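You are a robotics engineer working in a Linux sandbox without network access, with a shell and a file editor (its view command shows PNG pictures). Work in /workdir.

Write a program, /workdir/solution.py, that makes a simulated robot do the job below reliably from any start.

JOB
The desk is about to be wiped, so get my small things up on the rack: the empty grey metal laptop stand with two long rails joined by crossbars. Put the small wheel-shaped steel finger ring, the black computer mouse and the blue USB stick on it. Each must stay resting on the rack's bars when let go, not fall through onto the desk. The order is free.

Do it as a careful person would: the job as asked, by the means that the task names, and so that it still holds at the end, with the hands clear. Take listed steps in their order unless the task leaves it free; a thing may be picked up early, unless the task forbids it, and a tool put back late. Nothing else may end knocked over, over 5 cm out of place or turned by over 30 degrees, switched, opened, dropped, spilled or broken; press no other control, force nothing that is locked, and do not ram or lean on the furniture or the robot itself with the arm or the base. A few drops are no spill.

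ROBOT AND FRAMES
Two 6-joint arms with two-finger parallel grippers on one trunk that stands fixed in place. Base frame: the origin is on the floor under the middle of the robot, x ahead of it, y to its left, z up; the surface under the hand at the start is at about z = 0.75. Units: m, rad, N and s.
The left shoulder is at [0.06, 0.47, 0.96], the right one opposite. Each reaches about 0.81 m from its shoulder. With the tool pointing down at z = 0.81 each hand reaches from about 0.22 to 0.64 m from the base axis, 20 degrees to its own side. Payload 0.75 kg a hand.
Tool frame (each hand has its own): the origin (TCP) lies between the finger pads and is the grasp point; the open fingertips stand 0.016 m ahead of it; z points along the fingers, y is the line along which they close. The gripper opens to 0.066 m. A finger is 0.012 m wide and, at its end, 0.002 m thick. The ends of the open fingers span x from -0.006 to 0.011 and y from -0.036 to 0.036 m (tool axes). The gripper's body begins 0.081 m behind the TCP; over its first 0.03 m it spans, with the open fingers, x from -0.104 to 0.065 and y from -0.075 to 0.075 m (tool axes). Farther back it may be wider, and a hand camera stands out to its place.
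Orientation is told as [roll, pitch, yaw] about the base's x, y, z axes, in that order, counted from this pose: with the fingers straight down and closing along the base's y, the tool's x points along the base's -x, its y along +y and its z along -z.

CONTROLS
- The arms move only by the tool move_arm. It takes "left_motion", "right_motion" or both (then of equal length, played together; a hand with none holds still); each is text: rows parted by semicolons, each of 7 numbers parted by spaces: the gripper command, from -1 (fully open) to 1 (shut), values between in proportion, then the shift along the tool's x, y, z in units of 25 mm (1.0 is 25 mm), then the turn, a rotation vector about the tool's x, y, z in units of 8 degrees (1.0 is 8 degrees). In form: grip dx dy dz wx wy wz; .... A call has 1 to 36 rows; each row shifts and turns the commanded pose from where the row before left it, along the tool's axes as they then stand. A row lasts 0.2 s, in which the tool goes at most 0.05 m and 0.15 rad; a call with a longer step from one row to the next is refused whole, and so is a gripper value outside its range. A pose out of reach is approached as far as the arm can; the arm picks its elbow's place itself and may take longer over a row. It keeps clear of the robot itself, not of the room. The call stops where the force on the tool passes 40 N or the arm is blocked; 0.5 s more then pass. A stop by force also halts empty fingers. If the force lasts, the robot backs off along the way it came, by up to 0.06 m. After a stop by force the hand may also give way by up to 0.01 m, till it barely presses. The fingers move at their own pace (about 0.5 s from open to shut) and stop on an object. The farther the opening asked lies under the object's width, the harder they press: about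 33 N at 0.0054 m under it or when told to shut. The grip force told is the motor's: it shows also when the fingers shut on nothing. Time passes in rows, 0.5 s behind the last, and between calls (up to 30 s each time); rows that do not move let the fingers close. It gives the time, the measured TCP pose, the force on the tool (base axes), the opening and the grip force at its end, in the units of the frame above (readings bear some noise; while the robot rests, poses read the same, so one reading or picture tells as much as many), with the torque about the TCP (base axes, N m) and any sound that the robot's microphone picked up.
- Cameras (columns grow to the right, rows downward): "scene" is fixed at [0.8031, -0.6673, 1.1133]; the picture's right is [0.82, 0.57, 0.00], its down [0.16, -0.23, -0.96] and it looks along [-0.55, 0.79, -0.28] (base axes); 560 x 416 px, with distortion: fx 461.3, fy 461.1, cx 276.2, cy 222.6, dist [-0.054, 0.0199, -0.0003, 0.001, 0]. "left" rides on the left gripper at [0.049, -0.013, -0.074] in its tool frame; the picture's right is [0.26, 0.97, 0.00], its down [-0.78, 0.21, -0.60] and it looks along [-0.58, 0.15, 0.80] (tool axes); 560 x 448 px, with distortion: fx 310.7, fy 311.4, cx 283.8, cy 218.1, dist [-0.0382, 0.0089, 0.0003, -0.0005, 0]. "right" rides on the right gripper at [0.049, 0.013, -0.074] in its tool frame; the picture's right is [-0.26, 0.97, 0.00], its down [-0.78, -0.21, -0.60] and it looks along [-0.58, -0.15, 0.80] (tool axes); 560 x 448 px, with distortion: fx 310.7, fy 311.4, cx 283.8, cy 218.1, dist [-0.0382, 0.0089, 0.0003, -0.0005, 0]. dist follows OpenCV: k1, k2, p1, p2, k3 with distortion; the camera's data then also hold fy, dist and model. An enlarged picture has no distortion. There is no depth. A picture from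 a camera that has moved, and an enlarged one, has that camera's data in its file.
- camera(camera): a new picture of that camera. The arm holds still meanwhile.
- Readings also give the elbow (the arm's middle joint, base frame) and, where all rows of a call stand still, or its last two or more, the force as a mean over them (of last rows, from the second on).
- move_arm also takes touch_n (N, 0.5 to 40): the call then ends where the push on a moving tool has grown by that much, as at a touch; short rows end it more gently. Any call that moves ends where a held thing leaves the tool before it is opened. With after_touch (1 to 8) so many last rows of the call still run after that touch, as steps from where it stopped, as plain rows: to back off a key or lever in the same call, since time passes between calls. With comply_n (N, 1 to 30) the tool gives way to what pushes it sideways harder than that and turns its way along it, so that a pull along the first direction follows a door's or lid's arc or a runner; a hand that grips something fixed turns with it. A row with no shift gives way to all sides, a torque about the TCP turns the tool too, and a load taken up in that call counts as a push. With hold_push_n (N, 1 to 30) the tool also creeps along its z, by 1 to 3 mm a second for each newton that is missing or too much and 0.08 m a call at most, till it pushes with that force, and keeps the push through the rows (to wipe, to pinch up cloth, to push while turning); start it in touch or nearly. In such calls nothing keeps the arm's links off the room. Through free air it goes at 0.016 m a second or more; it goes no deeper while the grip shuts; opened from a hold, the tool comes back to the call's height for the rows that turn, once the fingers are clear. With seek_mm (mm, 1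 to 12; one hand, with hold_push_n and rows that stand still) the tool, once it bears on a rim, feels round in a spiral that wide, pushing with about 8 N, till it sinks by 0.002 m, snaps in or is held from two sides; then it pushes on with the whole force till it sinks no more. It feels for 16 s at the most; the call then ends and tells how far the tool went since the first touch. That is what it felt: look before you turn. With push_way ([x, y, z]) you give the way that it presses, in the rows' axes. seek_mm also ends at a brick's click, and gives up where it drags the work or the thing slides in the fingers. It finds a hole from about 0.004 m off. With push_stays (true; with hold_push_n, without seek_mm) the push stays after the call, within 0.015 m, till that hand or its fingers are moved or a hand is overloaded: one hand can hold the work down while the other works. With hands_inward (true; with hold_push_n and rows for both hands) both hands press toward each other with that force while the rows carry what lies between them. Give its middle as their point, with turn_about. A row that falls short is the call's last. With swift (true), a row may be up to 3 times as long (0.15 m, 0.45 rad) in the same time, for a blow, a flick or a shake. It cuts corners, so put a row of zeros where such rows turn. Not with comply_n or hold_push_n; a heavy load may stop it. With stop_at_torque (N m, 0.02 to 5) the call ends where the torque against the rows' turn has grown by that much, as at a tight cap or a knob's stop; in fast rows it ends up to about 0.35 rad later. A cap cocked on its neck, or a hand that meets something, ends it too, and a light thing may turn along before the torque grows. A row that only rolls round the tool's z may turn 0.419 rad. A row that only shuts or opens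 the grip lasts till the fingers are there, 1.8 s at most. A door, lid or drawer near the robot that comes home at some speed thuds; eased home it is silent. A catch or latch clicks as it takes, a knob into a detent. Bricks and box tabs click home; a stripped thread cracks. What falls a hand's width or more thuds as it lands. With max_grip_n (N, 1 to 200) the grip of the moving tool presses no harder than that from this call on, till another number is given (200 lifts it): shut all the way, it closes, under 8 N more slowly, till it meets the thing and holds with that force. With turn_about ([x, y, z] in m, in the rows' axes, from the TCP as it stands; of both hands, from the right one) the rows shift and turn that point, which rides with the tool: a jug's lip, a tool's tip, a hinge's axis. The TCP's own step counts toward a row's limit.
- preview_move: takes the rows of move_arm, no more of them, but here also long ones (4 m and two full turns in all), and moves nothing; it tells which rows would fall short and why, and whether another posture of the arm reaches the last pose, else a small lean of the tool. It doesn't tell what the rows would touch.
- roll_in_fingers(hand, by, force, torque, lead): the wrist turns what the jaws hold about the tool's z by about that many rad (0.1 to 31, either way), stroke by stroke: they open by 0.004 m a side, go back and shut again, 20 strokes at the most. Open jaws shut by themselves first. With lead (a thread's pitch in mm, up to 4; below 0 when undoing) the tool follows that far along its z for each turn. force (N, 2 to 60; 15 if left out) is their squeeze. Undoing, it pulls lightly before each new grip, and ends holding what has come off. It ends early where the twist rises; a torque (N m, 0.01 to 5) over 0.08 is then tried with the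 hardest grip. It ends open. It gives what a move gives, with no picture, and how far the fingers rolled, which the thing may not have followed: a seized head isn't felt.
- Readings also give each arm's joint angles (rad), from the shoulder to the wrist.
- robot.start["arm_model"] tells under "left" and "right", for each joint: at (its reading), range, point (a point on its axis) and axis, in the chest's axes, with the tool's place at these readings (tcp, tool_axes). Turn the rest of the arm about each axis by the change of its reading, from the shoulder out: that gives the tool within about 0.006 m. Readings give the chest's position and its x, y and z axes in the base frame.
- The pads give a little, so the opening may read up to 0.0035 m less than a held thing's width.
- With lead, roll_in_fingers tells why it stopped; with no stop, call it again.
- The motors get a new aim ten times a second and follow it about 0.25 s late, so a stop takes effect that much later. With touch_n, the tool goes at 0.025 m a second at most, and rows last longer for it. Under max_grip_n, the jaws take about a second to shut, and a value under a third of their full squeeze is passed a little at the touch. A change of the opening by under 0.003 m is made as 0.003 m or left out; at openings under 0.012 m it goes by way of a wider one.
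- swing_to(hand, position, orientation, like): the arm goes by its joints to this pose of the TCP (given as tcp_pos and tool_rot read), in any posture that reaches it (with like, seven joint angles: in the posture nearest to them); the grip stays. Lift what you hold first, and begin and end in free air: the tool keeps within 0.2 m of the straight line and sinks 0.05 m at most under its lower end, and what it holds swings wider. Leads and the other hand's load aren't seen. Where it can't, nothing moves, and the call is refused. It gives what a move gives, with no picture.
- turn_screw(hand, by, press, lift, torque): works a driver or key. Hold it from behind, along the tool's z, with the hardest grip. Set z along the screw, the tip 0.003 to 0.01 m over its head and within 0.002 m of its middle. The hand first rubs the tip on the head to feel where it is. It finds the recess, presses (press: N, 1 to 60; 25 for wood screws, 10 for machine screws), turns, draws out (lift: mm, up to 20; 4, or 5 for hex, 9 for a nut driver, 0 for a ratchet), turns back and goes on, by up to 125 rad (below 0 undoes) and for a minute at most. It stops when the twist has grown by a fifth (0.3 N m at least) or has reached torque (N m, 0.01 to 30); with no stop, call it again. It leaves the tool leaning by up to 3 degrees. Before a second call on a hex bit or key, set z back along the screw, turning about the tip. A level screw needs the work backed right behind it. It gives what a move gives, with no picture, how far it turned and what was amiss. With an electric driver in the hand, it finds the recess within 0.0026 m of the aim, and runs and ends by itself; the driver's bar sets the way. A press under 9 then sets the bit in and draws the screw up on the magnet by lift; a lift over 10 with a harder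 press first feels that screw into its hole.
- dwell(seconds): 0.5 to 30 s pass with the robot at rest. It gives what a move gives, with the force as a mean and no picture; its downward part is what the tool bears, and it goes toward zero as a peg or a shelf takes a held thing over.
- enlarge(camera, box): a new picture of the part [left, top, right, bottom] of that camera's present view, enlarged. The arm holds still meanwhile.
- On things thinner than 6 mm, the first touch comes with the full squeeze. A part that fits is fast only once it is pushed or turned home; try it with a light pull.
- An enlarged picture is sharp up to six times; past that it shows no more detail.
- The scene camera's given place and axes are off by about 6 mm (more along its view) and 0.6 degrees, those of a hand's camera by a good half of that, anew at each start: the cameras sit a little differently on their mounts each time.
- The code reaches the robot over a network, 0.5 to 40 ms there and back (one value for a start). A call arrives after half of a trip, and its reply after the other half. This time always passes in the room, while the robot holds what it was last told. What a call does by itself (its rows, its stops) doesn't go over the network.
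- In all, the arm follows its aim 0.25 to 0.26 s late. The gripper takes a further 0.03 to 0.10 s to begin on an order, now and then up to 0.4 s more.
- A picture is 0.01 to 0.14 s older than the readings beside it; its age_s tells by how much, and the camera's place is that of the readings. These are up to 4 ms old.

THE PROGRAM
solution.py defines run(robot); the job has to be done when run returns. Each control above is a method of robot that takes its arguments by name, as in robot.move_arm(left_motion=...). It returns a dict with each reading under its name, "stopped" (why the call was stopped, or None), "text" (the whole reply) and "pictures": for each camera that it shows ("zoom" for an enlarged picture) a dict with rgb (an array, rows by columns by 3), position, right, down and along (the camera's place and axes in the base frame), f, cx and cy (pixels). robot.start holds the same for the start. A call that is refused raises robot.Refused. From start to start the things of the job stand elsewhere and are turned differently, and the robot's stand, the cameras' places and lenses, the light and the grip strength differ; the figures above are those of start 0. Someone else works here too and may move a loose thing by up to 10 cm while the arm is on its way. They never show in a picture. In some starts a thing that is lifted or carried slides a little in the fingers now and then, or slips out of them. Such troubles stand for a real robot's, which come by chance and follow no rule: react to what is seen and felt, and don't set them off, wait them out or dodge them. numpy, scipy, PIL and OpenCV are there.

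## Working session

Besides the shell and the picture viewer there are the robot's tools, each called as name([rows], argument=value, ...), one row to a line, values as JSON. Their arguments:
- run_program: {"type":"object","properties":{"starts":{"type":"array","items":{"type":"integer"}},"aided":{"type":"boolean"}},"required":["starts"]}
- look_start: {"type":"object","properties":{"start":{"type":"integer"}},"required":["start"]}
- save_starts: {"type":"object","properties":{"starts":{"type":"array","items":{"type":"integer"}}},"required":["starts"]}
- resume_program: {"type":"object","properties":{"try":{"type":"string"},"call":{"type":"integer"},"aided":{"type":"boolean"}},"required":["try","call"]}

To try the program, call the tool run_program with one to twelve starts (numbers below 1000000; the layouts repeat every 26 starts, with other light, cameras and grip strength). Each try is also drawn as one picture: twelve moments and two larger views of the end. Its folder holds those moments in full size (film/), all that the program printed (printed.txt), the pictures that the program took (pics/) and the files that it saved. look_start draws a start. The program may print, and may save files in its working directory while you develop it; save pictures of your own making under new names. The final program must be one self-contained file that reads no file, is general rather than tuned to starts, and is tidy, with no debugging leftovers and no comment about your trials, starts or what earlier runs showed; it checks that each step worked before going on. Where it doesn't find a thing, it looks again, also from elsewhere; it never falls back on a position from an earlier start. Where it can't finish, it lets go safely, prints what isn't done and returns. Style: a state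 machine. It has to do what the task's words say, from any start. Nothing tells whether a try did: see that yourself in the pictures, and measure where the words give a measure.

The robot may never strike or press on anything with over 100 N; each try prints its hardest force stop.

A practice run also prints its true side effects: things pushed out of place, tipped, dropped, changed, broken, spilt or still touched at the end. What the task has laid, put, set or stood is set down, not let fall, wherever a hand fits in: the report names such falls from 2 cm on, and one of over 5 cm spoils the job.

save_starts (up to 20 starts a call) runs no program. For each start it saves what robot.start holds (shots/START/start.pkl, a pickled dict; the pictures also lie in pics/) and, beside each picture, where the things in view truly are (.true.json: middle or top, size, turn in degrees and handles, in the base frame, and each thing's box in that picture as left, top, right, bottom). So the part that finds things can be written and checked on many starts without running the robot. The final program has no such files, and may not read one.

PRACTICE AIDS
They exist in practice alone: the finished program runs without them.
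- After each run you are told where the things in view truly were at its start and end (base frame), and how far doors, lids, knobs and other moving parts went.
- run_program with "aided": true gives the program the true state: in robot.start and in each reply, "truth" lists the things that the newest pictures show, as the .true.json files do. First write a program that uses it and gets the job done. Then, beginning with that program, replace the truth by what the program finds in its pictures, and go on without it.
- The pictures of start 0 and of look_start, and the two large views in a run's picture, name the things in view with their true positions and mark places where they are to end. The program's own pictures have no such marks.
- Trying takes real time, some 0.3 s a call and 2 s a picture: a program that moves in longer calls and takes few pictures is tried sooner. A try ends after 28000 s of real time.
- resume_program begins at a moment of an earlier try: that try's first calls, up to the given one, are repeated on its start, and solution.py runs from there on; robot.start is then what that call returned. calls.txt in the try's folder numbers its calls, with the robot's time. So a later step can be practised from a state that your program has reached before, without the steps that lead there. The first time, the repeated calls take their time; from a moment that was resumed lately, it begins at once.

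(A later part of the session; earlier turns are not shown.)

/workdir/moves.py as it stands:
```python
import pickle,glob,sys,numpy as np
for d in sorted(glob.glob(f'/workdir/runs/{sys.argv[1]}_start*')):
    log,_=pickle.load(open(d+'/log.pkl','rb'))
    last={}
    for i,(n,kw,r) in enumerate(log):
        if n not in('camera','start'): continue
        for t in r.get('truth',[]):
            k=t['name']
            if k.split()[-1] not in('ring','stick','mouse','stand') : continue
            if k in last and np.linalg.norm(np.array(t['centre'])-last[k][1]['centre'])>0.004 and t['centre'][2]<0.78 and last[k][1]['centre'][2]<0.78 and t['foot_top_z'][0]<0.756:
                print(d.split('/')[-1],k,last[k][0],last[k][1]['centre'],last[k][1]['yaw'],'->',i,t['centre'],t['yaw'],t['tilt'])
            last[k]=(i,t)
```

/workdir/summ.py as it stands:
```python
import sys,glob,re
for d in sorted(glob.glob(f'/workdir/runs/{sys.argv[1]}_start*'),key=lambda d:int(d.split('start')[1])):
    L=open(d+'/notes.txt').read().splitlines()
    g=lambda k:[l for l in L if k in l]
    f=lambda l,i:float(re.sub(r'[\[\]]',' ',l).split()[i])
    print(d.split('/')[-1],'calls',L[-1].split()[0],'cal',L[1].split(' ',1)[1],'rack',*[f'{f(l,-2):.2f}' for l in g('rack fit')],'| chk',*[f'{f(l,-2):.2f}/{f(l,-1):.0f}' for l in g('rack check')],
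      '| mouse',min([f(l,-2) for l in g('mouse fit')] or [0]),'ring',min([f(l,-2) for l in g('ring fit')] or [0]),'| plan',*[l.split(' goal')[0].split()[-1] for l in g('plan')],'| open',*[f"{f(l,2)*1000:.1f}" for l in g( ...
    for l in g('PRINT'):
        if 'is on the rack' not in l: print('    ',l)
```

run_program(starts=[22,23,24,25,45,47,28,35], aided=true)

```text
start 22: the program ran to its end; ended at 286 s after 235 calls; force stops 0; side effects: none; picture: runs/016_start22/film.png
truly, at the start (base frame, m): steel finger ring middle [0.422, 0.229, 0.754], turned 68.0 degrees; laptop stand middle [0.412, 0.042, 0.766], turned -79.0 degrees; computer mouse middle [0.681, 0.199, 0.772], turned -73.0 degrees; usb stick middle [0.372, -0.101, 0.754], turned 179.0 degrees; grey felt coaster middle [0.53, -0.17, 0.752], turned -90.0 degrees; forward-arrow key middle [0.61, 0.303, 0.778], slid to -0.0 (shut 0.0, open 0.004); earbud case lid middle [0.598, 0.076, 0.774], turned to -0.0 degrees (shut 0.0, open 105.0); down-arrow key middle [0.61, 0.325, 0.778], slid to -0.0 (shut 0.0, open 0.004); earbud case middle [0.598, 0.076, 0.761], turned -85.0 degrees; page-down key middle [0.629, 0.303, 0.78], slid to -0.0 (shut 0.0, open 0.004); back-arrow key middle [0.61, 0.344, 0.778], slid to -0.0 (shut 0.0, open 0.004); up-arrow key middle [0.629, 0.325, 0.78], slid to -0.0 (shut 0.0, open 0.004); second control key middle [0.61, 0.363, 0.778], slid to -0.0 (shut 0.0, open 0.004); page-up key middle [0.648, 0.303, 0.781], slid to -0.0 (shut 0.0, open 0.004); second shift key middle [0.629, 0.351, 0.78], slid to -0.0 (shut 0.0, open 0.004); function key middle [0.61, 0.382, 0.778], slid to -0.0 (shut 0.0, open 0.004)
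truly, at the end (base frame, m): steel finger ring middle [0.341, 0.101, 0.768], turned 83.0 degrees; laptop stand middle [0.412, 0.042, 0.766], turned -79.0 degrees; computer mouse middle [0.446, 0.046, 0.787], turned -81.0 degrees; usb stick middle [0.381, -0.035, 0.77], turned -169.0 degrees; wooden wrist rest middle [0.544, 0.45, 0.762], turned -90.0 degrees; function key middle [0.61, 0.382, 0.778], slid to -0.0 (shut 0.0, open 0.004); second control key middle [0.61, 0.363, 0.778], slid to -0.0 (shut 0.0, open 0.004); second alt key middle [0.61, 0.401, 0.778], slid to -0.0 (shut 0.0, open 0.004); back-arrow key middle [0.61, 0.344, 0.778], slid to -0.0 (shut 0.0, open 0.004); down-arrow key middle [0.61, 0.325, 0.778], slid to -0.0 (shut 0.0, open 0.004); forward-arrow key middle [0.61, 0.303, 0.778], slid to -0.0 (shut 0.0, open 0.004); space bar middle [0.61, 0.47, 0.778], slid to -0.0 (shut 0.0, open 0.004); slash key middle [0.629, 0.378, 0.78], slid to -0.0 (shut 0.0, open 0.004); full-stop key middle [0.629, 0.397, 0.78], slid to -0.0 (shut 0.0, open 0.004); second shift key middle [0.629, 0.351, 0.78], slid to -0.0 (shut 0.0, open 0.004); comma key middle [0.629, 0.416, 0.78], slid to -0.0 (shut 0.0, open 0.004)
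truly, parts that move: forward-arrow key slides from 0 (shut) to 4 (open) mm: -0 at the start, -0 to -0 on the way, -0 at the end; earbud case lid turns from 0 (shut) to 105 (open) degrees: -0 at the start, -0 to -0 on the way, -0 at the end; down-arrow key slides from 0 (shut) to 4 (open) mm: -0 at the start, -0 to -0 on the way, -0 at the end; page-down key slides from 0 (shut) to 4 (open) mm: -0 at the start, -0 to -0 on the way, -0 at the end; back-arrow key slides from 0 (shut) to 4 (open) mm: -0 at the start, -0 to -0 on the way, -0 at the end; up-arrow key slides from 0 (shut) to 4 (open) mm: -0 at the start, -0 to -0 on the way, -0 at the end; second control key slides from 0 (shut) to 4 (open) mm: -0 at the start, -0 to -0 on the way, -0 at the end; page-up key slides from 0 (shut) to 4 (open) mm: -0 at the start, -0 to -0 on the way, -0 at the end
The mouse is on the rack.
The USB stick is on the rack.
The ring is on the rack.

start 23: the program ran to its end; ended at 290 s after 236 calls; force stops 0; side effects: none; picture: runs/016_start23/film.png
truly, at the start (base frame, m): steel finger ring middle [0.369, 0.315, 0.754], turned -30.0 degrees; laptop stand middle [0.431, 0.03, 0.766], turned -90.0 degrees; computer mouse middle [0.681, 0.199, 0.772], turned -73.0 degrees; usb stick middle [0.4, -0.281, 0.754], turned -112.0 degrees; grey felt coaster middle [0.53, -0.17, 0.752], turned -90.0 degrees; earbud case lid middle [0.598, 0.076, 0.774], turned to -0.0 degrees (shut 0.0, open 105.0); earbud case middle [0.598, 0.076, 0.761], turned -85.0 degrees; pink eraser middle [0.693, 0.031, 0.759], turned -80.0 degrees; forward-arrow key middle [0.61, 0.303, 0.778], slid to -0.0 (shut 0.0, open 0.004); down-arrow key middle [0.61, 0.325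, 0.778], slid to -0.0 (shut 0.0, open 0.004); page-down key middle [0.629, 0.303, 0.78], slid to -0.0 (shut 0.0, open 0.004); back-arrow key middle [0.61, 0.344, 0.778], slid to -0.0 (shut 0.0, open 0.004); hair dryer switch middle [0.757, -0.024, 0.802], slid to 0.0 (shut 0.0, open 0.014); up-arrow key middle [0.629, 0.325, 0.78], slid to -0.0 (shut 0.0, open 0.004)
truly, at the end (base frame, m): steel finger ring middle [0.372, 0.1, 0.768], turned -31.0 degrees; laptop stand middle [0.431, 0.03, 0.766], turned -90.0 degrees; computer mouse middle [0.466, 0.027, 0.787], turned -90.0 degrees; usb stick middle [0.384, -0.041, 0.77], turned 180.0 degrees; wooden wrist rest middle [0.544, 0.45, 0.762], turned -90.0 degrees; function key middle [0.61, 0.382, 0.778], slid to -0.0 (shut 0.0, open 0.004); second control key middle [0.61, 0.363, 0.778], slid to -0.0 (shut 0.0, open 0.004); second alt key middle [0.61, 0.401, 0.778], slid to -0.0 (shut 0.0, open 0.004); back-arrow key middle [0.61, 0.344, 0.778], slid to -0.0 (shut 0.0, open 0.004); down-arrow key middle [0.61, 0.325, 0.778], slid to -0.0 (shut 0.0, open 0.004); forward-arrow key middle [0.61, 0.303, 0.778], slid to -0.0 (shut 0.0, open 0.004); grey felt coaster middle [0.53, -0.17, 0.752], turned -90.0 degrees; space bar middle [0.61, 0.47, 0.778], slid to -0.0 (shut 0.0, open 0.004); slash key middle [0.629, 0.378, 0.78], slid to -0.0 (shut 0.0, open 0.004); full-stop key middle [0.629, 0.397, 0.78], slid to -0.0 (shut 0.0, open 0.004); second shift key middle [0.629, 0.351, 0.78], slid to -0.0 (shut 0.0, open 0.004)
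truly, parts that move: earbud case lid turns from 0 (shut) to 105 (open) degrees: -0 at the start, -0 to -0 on the way, -0 at the end; forward-arrow key slides from 0 (shut) to 4 (open) mm: -0 at the start, -0 to -0 on the way, -0 at the end; down-arrow key slides from 0 (shut) to 4 (open) mm: -0 at the start, -0 to -0 on the way, -0 at the end; page-down key slides from 0 (shut) to 4 (open) mm: -0 at the start, -0 to -0 on the way, -0 at the end; back-arrow key slides from 0 (shut) to 4 (open) mm: -0 at the start, -0 to -0 on the way, -0 at the end; hair dryer switch slides from 0 (shut) to 14 (open) mm: 0 at the start, 0 to 0 on the way, 0 at the end; up-arrow key slides from 0 (shut) to 4 (open) mm: -0 at the start, -0 to -0 on the way, -0 at the end; second alt key slides from 0 (shut) to 4 (open) mm: -0 at the start, -0 to -0 on the way, -0 at the end
The mouse is on the rack.
The USB stick is on the rack.
The ring is on the rack.

start 24: the program ran to its end; ended at 279 s after 229 calls; force stops 0; side effects: none; picture: runs/016_start24/film.png
truly, at the start (base frame, m): steel finger ring middle [0.356, 0.301, 0.754], turned 30.0 degrees; laptop stand middle [0.364, 0.016, 0.766], turned -94.0 degrees; computer mouse middle [0.613, 0.228, 0.772], turned 87.0 degrees; usb stick middle [0.378, -0.219, 0.754], turned 91.0 degrees; grey felt coaster middle [0.48, -0.17, 0.752], turned -90.0 degrees; earbud case lid middle [0.548, 0.076, 0.774], turned to -0.0 degrees (shut 0.0, open 105.0); forward-arrow key middle [0.56, 0.303, 0.778], slid to -0.0 (shut 0.0, open 0.004); main mouse button middle [0.579, 0.215, 0.775], slid to -0.0 (shut 0.0, open 0.001); earbud case middle [0.548, 0.076, 0.761], turned -85.0 degrees; mouse wheel middle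 [0.582, 0.229, 0.775], turned to -0.0 degrees (shut 0.0, open 360.0); second mouse button middle [0.581, 0.244, 0.775], slid to -0.0 (shut 0.0, open 0.001); down-arrow key middle [0.56, 0.325, 0.778], slid to -0.0 (shut 0.0, open 0.004); page-down key middle [0.579, 0.303, 0.78], slid to -0.0 (shut 0.0, open 0.004); back-arrow key middle [0.56, 0.344, 0.778], slid to -0.0 (shut 0.0, open 0.004); up-arrow key middle [0.579, 0.325, 0.78], slid to -0.0 (shut 0.0, open 0.004); second control key middle [0.56, 0.363, 0.778], slid to -0.0 (shut 0.0, open 0.004)
truly, at the end (base frame, m): steel finger ring middle [0.31, 0.092, 0.768], turned 27.0 degrees; laptop stand middle [0.364, 0.016, 0.766], turned -94.0 degrees; computer mouse middle [0.401, 0.017, 0.787], turned 87.0 degrees; usb stick middle [0.311, -0.051, 0.769], turned -4.0 degrees; wooden wrist rest middle [0.494, 0.45, 0.762], turned -90.0 degrees; function key middle [0.56, 0.382, 0.778], slid to -0.0 (shut 0.0, open 0.004); second control key middle [0.56, 0.363, 0.778], slid to -0.0 (shut 0.0, open 0.004); second alt key middle [0.56, 0.401, 0.778], slid to -0.0 (shut 0.0, open 0.004); back-arrow key middle [0.56, 0.344, 0.778], slid to -0.0 (shut 0.0, open 0.004); down-arrow key middle [0.56, 0.325, 0.778], slid to -0.0 (shut 0.0, open 0.004); forward-arrow key middle [0.56, 0.303, 0.778], slid to -0.0 (shut 0.0, open 0.004); space bar middle [0.56, 0.47, 0.778], slid to -0.0 (shut 0.0, open 0.004); slash key middle [0.579, 0.378, 0.78], slid to -0.0 (shut 0.0, open 0.004); full-stop key middle [0.579, 0.397, 0.78], slid to -0.0 (shut 0.0, open 0.004); second shift key middle [0.579, 0.351, 0.78], slid to -0.0 (shut 0.0, open 0.004); comma key middle [0.579, 0.416, 0.78], slid to -0.0 (shut 0.0, open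 0.004)
truly, parts that move: earbud case lid turns from 0 (shut) to 105 (open) degrees: -0 at the start, -0 to -0 on the way, -0 at the end; forward-arrow key slides from 0 (shut) to 4 (open) mm: -0 at the start, -0 to -0 on the way, -0 at the end; main mouse button slides from 0 (shut) to 1 (open) mm: -0 at the start, -0 to -0 on the way, -0 at the end; mouse wheel turns from 0 (shut) to 360 (open) degrees: -0 at the start, -0 to -0 on the way, -0 at the end; second mouse button slides from 0 (shut) to 1 (open) mm: -0 at the start, -0 to -0 on the way, -0 at the end; down-arrow key slides from 0 (shut) to 4 (open) mm: -0 at the start, -0 to -0 on the way, -0 at the end; page-down key slides from 0 (shut) to 4 (open) mm: -0 at the start, -0 to -0 on the way, -0 at the end; back-arrow key slides from 0 (shut) to 4 (open) mm: -0 at the start, -0 to -0 on the way, -0 at the end
The mouse is on the rack.
The USB stick is on the rack.
The ring is on the rack.

start 25: the program ran to its end; ended at 319 s after 269 calls; force stops 0; side effects: none; picture: runs/016_start25/film.png
truly, at the start (base frame, m): steel finger ring middle [0.345, 0.377, 0.754], turned -115.0 degrees; laptop stand middle [0.359, 0.071, 0.766], turned -100.0 degrees; computer mouse middle [0.631, 0.249, 0.772], turned -73.0 degrees; usb stick middle [0.31, -0.136, 0.754], turned 131.0 degrees; grey felt coaster middle [0.48, -0.12, 0.752], turned -90.0 degrees; earbud case lid middle [0.548, 0.126, 0.774], turned to -0.0 degrees (shut 0.0, open 105.0); down-arrow key middle [0.56, 0.375, 0.778], slid to -0.0 (shut 0.0, open 0.004); back-arrow key middle [0.56, 0.394, 0.778], slid to -0.0 (shut 0.0, open 0.004); forward-arrow key middle [0.56, 0.353, 0.778], slid to -0.0 (shut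 0.0, open 0.004); second control key middle [0.56, 0.413, 0.778], slid to -0.0 (shut 0.0, open 0.004); wooden wrist rest middle [0.494, 0.5, 0.762], turned -90.0 degrees; earbud case middle [0.548, 0.126, 0.761], turned -85.0 degrees; function key middle [0.56, 0.432, 0.778], slid to -0.0 (shut 0.0, open 0.004); second alt key middle [0.56, 0.451, 0.778], slid to -0.0 (shut 0.0, open 0.004); up-arrow key middle [0.579, 0.375, 0.78], slid to -0.0 (shut 0.0, open 0.004); second shift key middle [0.579, 0.401, 0.78], slid to -0.0 (shut 0.0, open 0.004)
truly, at the end (base frame, m): steel finger ring middle [0.312, 0.153, 0.769], turned -127.0 degrees; laptop stand middle [0.359, 0.071, 0.766], turned -100.0 degrees; computer mouse middle [0.393, 0.064, 0.787], turned -101.0 degrees; usb stick middle [0.303, 0.011, 0.77], turned 170.0 degrees; wooden wrist rest middle [0.494, 0.5, 0.762], turned -90.0 degrees; down-arrow key middle [0.56, 0.375, 0.778], slid to -0.0 (shut 0.0, open 0.004); back-arrow key middle [0.56, 0.394, 0.778], slid to -0.0 (shut 0.0, open 0.004); forward-arrow key middle [0.56, 0.353, 0.778], slid to -0.0 (shut 0.0, open 0.004); second control key middle [0.56, 0.413, 0.778], slid to -0.0 (shut 0.0, open 0.004); function key middle [0.56, 0.432, 0.778], slid to -0.0 (shut 0.0, open 0.004); second alt key middle [0.56, 0.451, 0.778], slid to -0.0 (shut 0.0, open 0.004); up-arrow key middle [0.579, 0.375, 0.78], slid to -0.0 (shut 0.0, open 0.004); page-down key middle [0.579, 0.353, 0.78], slid to -0.0 (shut 0.0, open 0.004); second shift key middle [0.579, 0.401, 0.78], slid to -0.0 (shut 0.0, open 0.004); slash key middle [0.579, 0.428, 0.78], slid to -0.0 (shut 0.0, open 0.004); full-stop key middle [0.579, 0.447, 0.78], slid to -0.0 (shut 0.0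, open 0.004)
truly, parts that move: earbud case lid turns from 0 (shut) to 105 (open) degrees: -0 at the start, -0 to -0 on the way, -0 at the end; down-arrow key slides from 0 (shut) to 4 (open) mm: -0 at the start, -0 to -0 on the way, -0 at the end; back-arrow key slides from 0 (shut) to 4 (open) mm: -0 at the start, -0 to -0 on the way, -0 at the end; forward-arrow key slides from 0 (shut) to 4 (open) mm: -0 at the start, -0 to -0 on the way, -0 at the end; second control key slides from 0 (shut) to 4 (open) mm: -0 at the start, -0 to -0 on the way, -0 at the end; function key slides from 0 (shut) to 4 (open) mm: -0 at the start, -0 to -0 on the way, -0 at the end; second alt key slides from 0 (shut) to 4 (open) mm: -0 at the start, -0 to -0 on the way, -0 at the end; up-arrow key slides from 0 (shut) to 4 (open) mm: -0 at the start, -0 to -0 on the way, -0 at the end
APPROACH: the ring is not where it was
The mouse is on the rack.
The USB stick is on the rack.
The ring is on the rack.

start 45: the program ran to its end; ended at 293 s after 234 calls; force stops 0; side effects: none; picture: runs/016_start45/film.png
truly, at the start (base frame, m): steel finger ring middle [0.381, 0.279, 0.754], turned -171.0 degrees; laptop stand middle [0.339, 0.064, 0.766], turned -86.0 degrees; computer mouse middle [0.532, 0.284, 0.772], turned 83.0 degrees; usb stick middle [0.273, -0.157, 0.754], turned 74.0 degrees; function key middle [0.56, 0.432, 0.778], slid to -0.0 (shut 0.0, open 0.004); second control key middle [0.56, 0.413, 0.778], slid to -0.0 (shut 0.0, open 0.004); second alt key middle [0.56, 0.451, 0.778], slid to -0.0 (shut 0.0, open 0.004); back-arrow key middle [0.56, 0.394, 0.778], slid to -0.0 (shut 0.0, open 0.004); grey felt coaster middle [0.48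, -0.12, 0.752], turned -90.0 degrees; wooden wrist rest middle [0.494, 0.5, 0.762], turned -90.0 degrees; down-arrow key middle [0.56, 0.375, 0.778], slid to -0.0 (shut 0.0, open 0.004); slash key middle [0.579, 0.428, 0.78], slid to -0.0 (shut 0.0, open 0.004); full-stop key middle [0.579, 0.447, 0.78], slid to -0.0 (shut 0.0, open 0.004); second shift key middle [0.579, 0.401, 0.78], slid to -0.0 (shut 0.0, open 0.004); forward-arrow key middle [0.56, 0.353, 0.778], slid to -0.0 (shut 0.0, open 0.004); second mouse button middle [0.501, 0.302, 0.775], slid to -0.0 (shut 0.0, open 0.001)
truly, at the end (base frame, m): steel finger ring middle [0.274, 0.13, 0.768], turned -169.0 degrees; laptop stand middle [0.339, 0.064, 0.766], turned -86.0 degrees; computer mouse middle [0.382, 0.064, 0.787], turned 95.0 degrees; usb stick middle [0.298, -0.011, 0.77], turned 5.0 degrees; wooden wrist rest middle [0.494, 0.5, 0.762], turned -90.0 degrees; down-arrow key middle [0.56, 0.375, 0.778], slid to -0.0 (shut 0.0, open 0.004); back-arrow key middle [0.56, 0.394, 0.778], slid to -0.0 (shut 0.0, open 0.004); forward-arrow key middle [0.56, 0.353, 0.778], slid to -0.0 (shut 0.0, open 0.004); second control key middle [0.56, 0.413, 0.778], slid to -0.0 (shut 0.0, open 0.004); function key middle [0.56, 0.432, 0.778], slid to -0.0 (shut 0.0, open 0.004); second alt key middle [0.56, 0.451, 0.778], slid to -0.0 (shut 0.0, open 0.004); up-arrow key middle [0.579, 0.375, 0.78], slid to -0.0 (shut 0.0, open 0.004); second shift key middle [0.579, 0.401, 0.78], slid to -0.0 (shut 0.0, open 0.004); page-down key middle [0.579, 0.353, 0.78], slid to -0.0 (shut 0.0, open 0.004); slash key middle [0.579, 0.428, 0.78], slid to -0.0 (shut 0.0, open 0.004); full-stop key middle [0.579, 0.447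, 0.78], slid to -0.0 (shut 0.0, open 0.004)
truly, parts that move: function key slides from 0 (shut) to 4 (open) mm: -0 at the start, -0 to -0 on the way, -0 at the end; second control key slides from 0 (shut) to 4 (open) mm: -0 at the start, -0 to -0 on the way, -0 at the end; second alt key slides from 0 (shut) to 4 (open) mm: -0 at the start, -0 to -0 on the way, -0 at the end; back-arrow key slides from 0 (shut) to 4 (open) mm: -0 at the start, -0 to -0 on the way, -0 at the end; down-arrow key slides from 0 (shut) to 4 (open) mm: -0 at the start, -0 to -0 on the way, -0 at the end; slash key slides from 0 (shut) to 4 (open) mm: -0 at the start, -0 to -0 on the way, -0 at the end; full-stop key slides from 0 (shut) to 4 (open) mm: -0 at the start, -0 to -0 on the way, -0 at the end; second shift key slides from 0 (shut) to 4 (open) mm: -0 at the start, -0 to -0 on the way, -0 at the end
The mouse is on the rack.
The USB stick is on the rack.
The ring is on the rack.

start 47: the program ran to its end; ended at 288 s after 231 calls; force stops 0; side effects: none; picture: runs/016_start47/film.png
truly, at the start (base frame, m): steel finger ring middle [0.456, 0.234, 0.754], turned 20.0 degrees; laptop stand middle [0.481, -0.02, 0.766], turned -90.0 degrees; computer mouse middle [0.706, 0.185, 0.772], turned -96.0 degrees; usb stick middle [0.376, -0.176, 0.754], turned 29.0 degrees; wooden wrist rest middle [0.593, 0.4, 0.762], turned -90.0 degrees; down-arrow key middle [0.66, 0.275, 0.778], slid to -0.0 (shut 0.0, open 0.004); back-arrow key middle [0.66, 0.294, 0.778], slid to -0.0 (shut 0.0, open 0.004); forward-arrow key middle [0.66, 0.253, 0.778], slid to -0.0 (shut 0.0, open 0.004); second control key middle [0.66, 0.313, 0.778], slid to -0.0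 (shut 0.0, open 0.004); function key middle [0.66, 0.332, 0.778], slid to -0.0 (shut 0.0, open 0.004); second alt key middle [0.66, 0.352, 0.778], slid to -0.0 (shut 0.0, open 0.004); up-arrow key middle [0.679, 0.275, 0.78], slid to -0.0 (shut 0.0, open 0.004); second shift key middle [0.679, 0.302, 0.78], slid to -0.0 (shut 0.0, open 0.004); page-down key middle [0.679, 0.253, 0.78], slid to -0.0 (shut 0.0, open 0.004); slash key middle [0.679, 0.328, 0.78], slid to -0.0 (shut 0.0, open 0.004); full-stop key middle [0.679, 0.347, 0.78], slid to -0.0 (shut 0.0, open 0.004)
truly, at the end (base frame, m): steel finger ring middle [0.421, 0.05, 0.768], turned 20.0 degrees; laptop stand middle [0.481, -0.02, 0.766], turned -90.0 degrees; computer mouse middle [0.514, -0.021, 0.787], turned -90.0 degrees; usb stick middle [0.434, -0.091, 0.77], turned 1.0 degrees; wooden wrist rest middle [0.593, 0.4, 0.762], turned -90.0 degrees; phone charging plug middle [0.513, 0.591, 0.753], turned -98.0 degrees; grey felt coaster middle [0.58, -0.22, 0.752], turned -90.0 degrees; second alt key middle [0.66, 0.352, 0.778], slid to -0.0 (shut 0.0, open 0.004); space bar middle [0.66, 0.421, 0.778], slid to -0.0 (shut 0.0, open 0.004); function key middle [0.66, 0.332, 0.778], slid to -0.0 (shut 0.0, open 0.004); second control key middle [0.66, 0.313, 0.778], slid to -0.0 (shut 0.0, open 0.004); back-arrow key middle [0.66, 0.294, 0.778], slid to -0.0 (shut 0.0, open 0.004); down-arrow key middle [0.66, 0.275, 0.778], slid to -0.0 (shut 0.0, open 0.004); alt key middle [0.66, 0.492, 0.778], slid to -0.0 (shut 0.0, open 0.004); m key middle [0.679, 0.385, 0.78], slid to -0.0 (shut 0.0, open 0.004); comma key middle [0.679, 0.366, 0.78], slid to -0.0 (shut 0.0, open 0.004)
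truly, parts that move: down-arrow key slides from 0 (shut) to 4 (open) mm: -0 at the start, -0 to -0 on the way, -0 at the end; back-arrow key slides from 0 (shut) to 4 (open) mm: -0 at the start, -0 to -0 on the way, -0 at the end; forward-arrow key slides from 0 (shut) to 4 (open) mm: -0 at the start, -0 to -0 on the way, -0 at the end; second control key slides from 0 (shut) to 4 (open) mm: -0 at the start, -0 to -0 on the way, -0 at the end; function key slides from 0 (shut) to 4 (open) mm: -0 at the start, -0 to -0 on the way, -0 at the end; second alt key slides from 0 (shut) to 4 (open) mm: -0 at the start, -0 to -0 on the way, -0 at the end; up-arrow key slides from 0 (shut) to 4 (open) mm: -0 at the start, -0 to -0 on the way, -0 at the end; second shift key slides from 0 (shut) to 4 (open) mm: -0 at the start, -0 to -0 on the way, -0 at the end
The mouse is on the rack.
The USB stick is on the rack.
The ring is on the rack.

start 28: the program ran to its end; ended at 278 s after 231 calls; force stops 0; side effects: none; picture: runs/016_start28/film.png
truly, at the start (base frame, m): steel finger ring middle [0.406, 0.233, 0.754], turned 134.0 degrees; laptop stand middle [0.423, 0.094, 0.766], turned -84.0 degrees; computer mouse middle [0.681, 0.282, 0.772], turned 92.0 degrees; usb stick middle [0.386, -0.233, 0.754], turned 87.0 degrees; grey felt coaster middle [0.53, -0.12, 0.752], turned -90.0 degrees; earbud case lid middle [0.598, 0.126, 0.774], turned to -0.0 degrees (shut 0.0, open 105.0); earbud case middle [0.598, 0.126, 0.761], turned -85.0 degrees; forward-arrow key middle [0.61, 0.353, 0.778], slid to -0.0 (shut 0.0, open 0.004); down-arrow key middle [0.61, 0.375, 0.778], slid to -0.0 (shut 0.0, open 0.004); page-down key middle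 [0.629, 0.353, 0.78], slid to -0.0 (shut 0.0, open 0.004); main mouse button middle [0.648, 0.267, 0.775], slid to -0.0 (shut 0.0, open 0.001); back-arrow key middle [0.61, 0.394, 0.778], slid to -0.0 (shut 0.0, open 0.004); mouse wheel middle [0.65, 0.281, 0.775], turned to -0.0 degrees (shut 0.0, open 360.0); second mouse button middle [0.648, 0.295, 0.775], slid to -0.0 (shut 0.0, open 0.001); up-arrow key middle [0.629, 0.375, 0.78], slid to -0.0 (shut 0.0, open 0.004); second control key middle [0.61, 0.413, 0.778], slid to -0.0 (shut 0.0, open 0.004)
truly, at the end (base frame, m): steel finger ring middle [0.353, 0.16, 0.768], turned 142.0 degrees; laptop stand middle [0.423, 0.094, 0.766], turned -84.0 degrees; computer mouse middle [0.463, 0.098, 0.787], turned 97.0 degrees; usb stick middle [0.384, 0.015, 0.77], turned 6.0 degrees; wooden wrist rest middle [0.544, 0.5, 0.762], turned -90.0 degrees; second mouse button middle [0.429, 0.108, 0.788], slid to -0.0 (shut 0.0, open 0.001); mouse wheel middle [0.432, 0.094, 0.789], turned to -0.0 degrees (shut 0.0, open 360.0); down-arrow key middle [0.61, 0.375, 0.778], slid to -0.0 (shut 0.0, open 0.004); back-arrow key middle [0.61, 0.394, 0.778], slid to -0.0 (shut 0.0, open 0.004); forward-arrow key middle [0.61, 0.353, 0.778], slid to -0.0 (shut 0.0, open 0.004); second control key middle [0.61, 0.413, 0.778], slid to -0.0 (shut 0.0, open 0.004); function key middle [0.61, 0.432, 0.778], slid to -0.0 (shut 0.0, open 0.004); second alt key middle [0.61, 0.451, 0.778], slid to -0.0 (shut 0.0, open 0.004); main mouse button middle [0.432, 0.08, 0.788], slid to -0.0 (shut 0.0, open 0.001); up-arrow key middle [0.629, 0.375, 0.78], slid to -0.0 (shut 0.0, open 0.004); second shift key middle [0.629, 0.401, 0.78],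 slid to -0.0 (shut 0.0, open 0.004)
truly, parts that move: earbud case lid turns from 0 (shut) to 105 (open) degrees: -0 at the start, -0 to -0 on the way, -0 at the end; forward-arrow key slides from 0 (shut) to 4 (open) mm: -0 at the start, -0 to -0 on the way, -0 at the end; down-arrow key slides from 0 (shut) to 4 (open) mm: -0 at the start, -0 to -0 on the way, -0 at the end; page-down key slides from 0 (shut) to 4 (open) mm: -0 at the start, -0 to -0 on the way, -0 at the end; main mouse button slides from 0 (shut) to 1 (open) mm: -0 at the start, -0 to -0 on the way, -0 at the end; back-arrow key slides from 0 (shut) to 4 (open) mm: -0 at the start, -0 to -0 on the way, -0 at the end; mouse wheel turns from 0 (shut) to 360 (open) degrees: -0 at the start, -0 to -0 on the way, -0 at the end; second mouse button slides from 0 (shut) to 1 (open) mm: -0 at the start, -0 to -0 on the way, -0 at the end
The mouse is on the rack.
The USB stick is on the rack.
The ring is on the rack.

start 35: the program ran to its end; ended at 542 s after 470 calls; force stops 0; side effects: none; picture: runs/016_start35/film.png
truly, at the start (base frame, m): steel finger ring middle [0.336, 0.05, 0.754], turned 19.0 degrees; laptop stand middle [0.425, -0.111, 0.766], turned -89.0 degrees; computer mouse middle [0.657, 0.129, 0.772], turned 88.0 degrees; usb stick middle [0.31, -0.293, 0.754], turned 78.0 degrees; grey felt coaster middle [0.53, -0.27, 0.752], turned -90.0 degrees; earbud case lid middle [0.598, -0.024, 0.774], turned to -0.0 degrees (shut 0.0, open 105.0)
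truly, at the end (base frame, m): steel finger ring middle [0.377, -0.037, 0.769], turned -10.0 degrees; laptop stand middle [0.425, -0.11, 0.766], turned -89.0 degrees; computer mouse middle [0.668, 0.116, 0.772], turned 89.0 degrees; usb stick middle [0.379, -0.183, 0.77], turned 0.0 degrees; phone charging plug middle [0.464, 0.541, 0.753], turned -98.0 degrees; wooden wrist rest middle [0.544, 0.35, 0.762], turned -90.0 degrees; grey felt coaster middle [0.53, -0.27, 0.752], turned -90.0 degrees; space bar middle [0.61, 0.37, 0.778], slid to -0.0 (shut 0.0, open 0.004); function key middle [0.61, 0.282, 0.778], slid to -0.0 (shut 0.0, open 0.004); full-stop key middle [0.629, 0.297, 0.78], slid to -0.0 (shut 0.0, open 0.004); back-arrow key middle [0.61, 0.244, 0.778], slid to -0.0 (shut 0.0, open 0.004); shift key middle [0.629, 0.48, 0.78], slid to -0.0 (shut 0.0, open 0.004); slash key middle [0.629, 0.278, 0.78], slid to -0.0 (shut 0.0, open 0.004); down-arrow key middle [0.61, 0.225, 0.778], slid to -0.0 (shut 0.0, open 0.004); second shift key middle [0.629, 0.251, 0.78], slid to -0.0 (shut 0.0, open 0.004); mobile phone middle [0.583, 0.573, 0.758], turned -92.0 degrees
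truly, parts that move: earbud case lid turns from 0 (shut) to 105 (open) degrees: -0 at the start, -0 to -0 on the way, -0 at the end; space bar slides from 0 (shut) to 4 (open) mm: -0 at the start, -0 to -0 on the way, -0 at the end; control key slides from 0 (shut) to 4 (open) mm: -0 at the start, -0 to -0 on the way, -0 at the end; second alt key slides from 0 (shut) to 4 (open) mm: -0 at the start, -0 to -0 on the way, -0 at the end; n key slides from 0 (shut) to 4 (open) mm: -0 at the start, -0 to -0 on the way, -0 at the end; m key slides from 0 (shut) to 4 (open) mm: -0 at the start, -0 to -0 on the way, -0 at the end; function key slides from 0 (shut) to 4 (open) mm: -0 at the start, -0 to -0 on the way, -0 at the end; shift key slides from 0 (shut) to 4 (open) mm: -0 at the start, -0 to -0 on the way, -0 at the end
CARRY: the left arm stopped: stopped in row 5 (left hand): the held thing left the tool; the commanded pose is now the measured one
CARRY: the left arm stopped: stopped in row 5 (left hand): the held thing left the tool; the commanded pose is now the measured one
CARRY: the left arm stopped: stopped in row 4 (left hand): the held thing left the tool; the commanded pose is now the measured one
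CARRY: the left arm stopped: stopped in row 4 (left hand): the held thing left the tool; the commanded pose is now the measured one
APPROACH: the USB stick is not where it was
CARRY: the left arm stopped: stopped in row 5 (left hand): the held thing left the tool; the commanded pose is now the measured one
CARRY: the left arm stopped: stopped in row 5 (left hand): the held thing left the tool; the commanded pose is now the measured one
CARRY: the left arm stopped: stopped in row 4 (left hand): the held thing left the tool; the commanded pose is now the measured one
APPROACH: the mouse is not where it was
The mouse is NOT on the rack.
The USB stick is on the rack.
The ring is on the rack.
```

```bash
cd /workdir && python summ.py 016; python moves.py 016
```

```text
016_start22 calls [234] cal [2050, 3093] rack 0.92 | chk 0.98/41 0.99/278 1.00/23 1.00/146 0.93/41 0.92/231 0.98/276 0.98/149 | mouse 0.9091 ring 0.6979 | plan 4.0 0.6 0.0 | open 60.2 17.3 20.5 > 60.1 17.2 20.5 | margin 23 8 10 23 8
016_start23 calls [235] cal [2327, 4324] rack 0.83 | chk 0.97/31 0.97/294 1.00/24 0.88/207 1.00/32 0.94/233 0.95/279 0.90/213 | mouse 0.8831 ring 0.8021 | plan 4.1 0.9 0.0 | open 60.5 17.3 20.6 > 60.3 17.3 20.6 | margin 23 8 10 23 8
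016_start24 calls [228] cal [2066, 3433] rack 0.93 | chk 1.00/16 0.97/280 1.00/17 0.97/262 1.00/26 0.97/233 0.97/273 0.92/252 | mouse 0.9286 ring 0.7865 | plan 0.9 1.2 0.0 | open 60.3 17.2 20.7 > 60.3 17.2 20.5 | margin 23 8 10 23 8
016_start25 calls [268] cal [1808, 3389] rack 0.89 | chk 1.00/13 0.97/269 1.00/14 0.96/258 0.95/42 0.92/232 0.98/259 0.94/264 | mouse 0.8571 ring 0.0521 | plan 0.7 0.9 0.0 0.0 | open 61.2 17.3 20.7 > 61.2 17.3 20.7 | margin 23 8 10 23 8
     [190] PRINT APPROACH: the ring is not where it was
016_start28 calls [230] cal [2733, 4531] rack 0.91 | chk 0.00/0 0.96/279 0.93/28 0.92/288 0.88/42 0.91/235 0.97/271 0.95/288 | mouse 0.8182 ring 0.875 | plan 2.6 1.1 0.0 | open 60.2 17.3 20.8 > 60.2 17.3 20.8 | margin 23 8 10 23 8
016_start35 calls [469] cal [2855, 3416] rack 0.92 | chk 1.00/31 0.95/284 0.89/47 0.82/397 0.87/277 0.80/394 | mouse 0.1371 ring 0.8177 | plan 8.0 8.9 10.1 11.1 0.8 0.9 0.4 13.6 14.8 40.7 35.4 | open 58.2 59.2 57.0 58.6 17.3 21.1 57.3 57.9 57.3 > 17.3 21.1 | margin 8 10 8 10
     [95] PRINT CARRY: the left arm stopped: stopped in row 5 (left hand): the held thing left the tool; the commanded pose is now the measured one
     [123] PRINT CARRY: the left arm stopped: stopped in row 5 (left hand): the held thing left the tool; the commanded pose is now the measured one
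     [152] PRINT CARRY: the left arm stopped: stopped in row 4 (left hand): the held thing left the tool; the commanded pose is now the measured one
     [183] PRINT CARRY: the left arm stopped: stopped in row 4 (left hand): the held thing left the tool; the commanded pose is now the measured one
     [206] PRINT APPROACH: the USB stick is not where it was
     [354] PRINT CARRY: the left arm stopped: stopped in row 5 (left hand): the held thing left the tool; the commanded pose is now the measured one
     [385] PRINT CARRY: the left arm stopped: stopped in row 5 (left hand): the held thing left the tool; the commanded pose is now the measured one
     [422] PRINT CARRY: the left arm stopped: stopped in row 4 (left hand): the held thing left the tool; the commanded pose is now the measured one
     [448] PRINT APPROACH: the mouse is not where it was
     [469] PRINT The mouse is NOT on the rack.
016_start45 calls [233] cal [1725, 2394] rack 0.96 | chk 1.00/29 0.99/263 1.00/14 0.97/233 1.00/28 0.98/243 1.00/258 0.97/229 | mouse 1.0 ring 0.8802 | plan 0.3 0.8 0.0 | open 60.8 17.3 20.9 > 60.8 17.3 20.8 | margin 23 8 10 23 8
016_start47 calls [230] cal [2620, 3149] rack 0.84 | chk 0.98/49 0.93/289 1.00/17 0.96/197 1.00/21 0.96/172 0.96/273 0.97/204 | mouse 0.8772 ring 0.7552 | plan 4.6 0.2 0.0 | open 60.6 17.3 21.3 > 60.6 17.3 21.3 | margin 23 8 10 23 8
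016_start22 steel finger ring 183 [0.422, 0.229, 0.754] 68.0 -> 193 [0.421, 0.234, 0.754] 72.0 1
016_start25 steel finger ring 185 [0.345, 0.377, 0.754] -115.0 -> 189 [0.335, 0.288, 0.754] -118.0 0
016_start35 computer mouse 182 [0.66, 0.13, 0.772] 87.0 -> 190 [0.662, 0.123, 0.772] 88.0 0
016_start35 usb stick 199 [0.31, -0.293, 0.754] 78.0 -> 205 [0.384, -0.285, 0.754] 81.0 0
016_start35 computer mouse 421 [0.667, 0.12, 0.773] 89.0 -> 428 [0.668, 0.116, 0.772] 89.0 0
```

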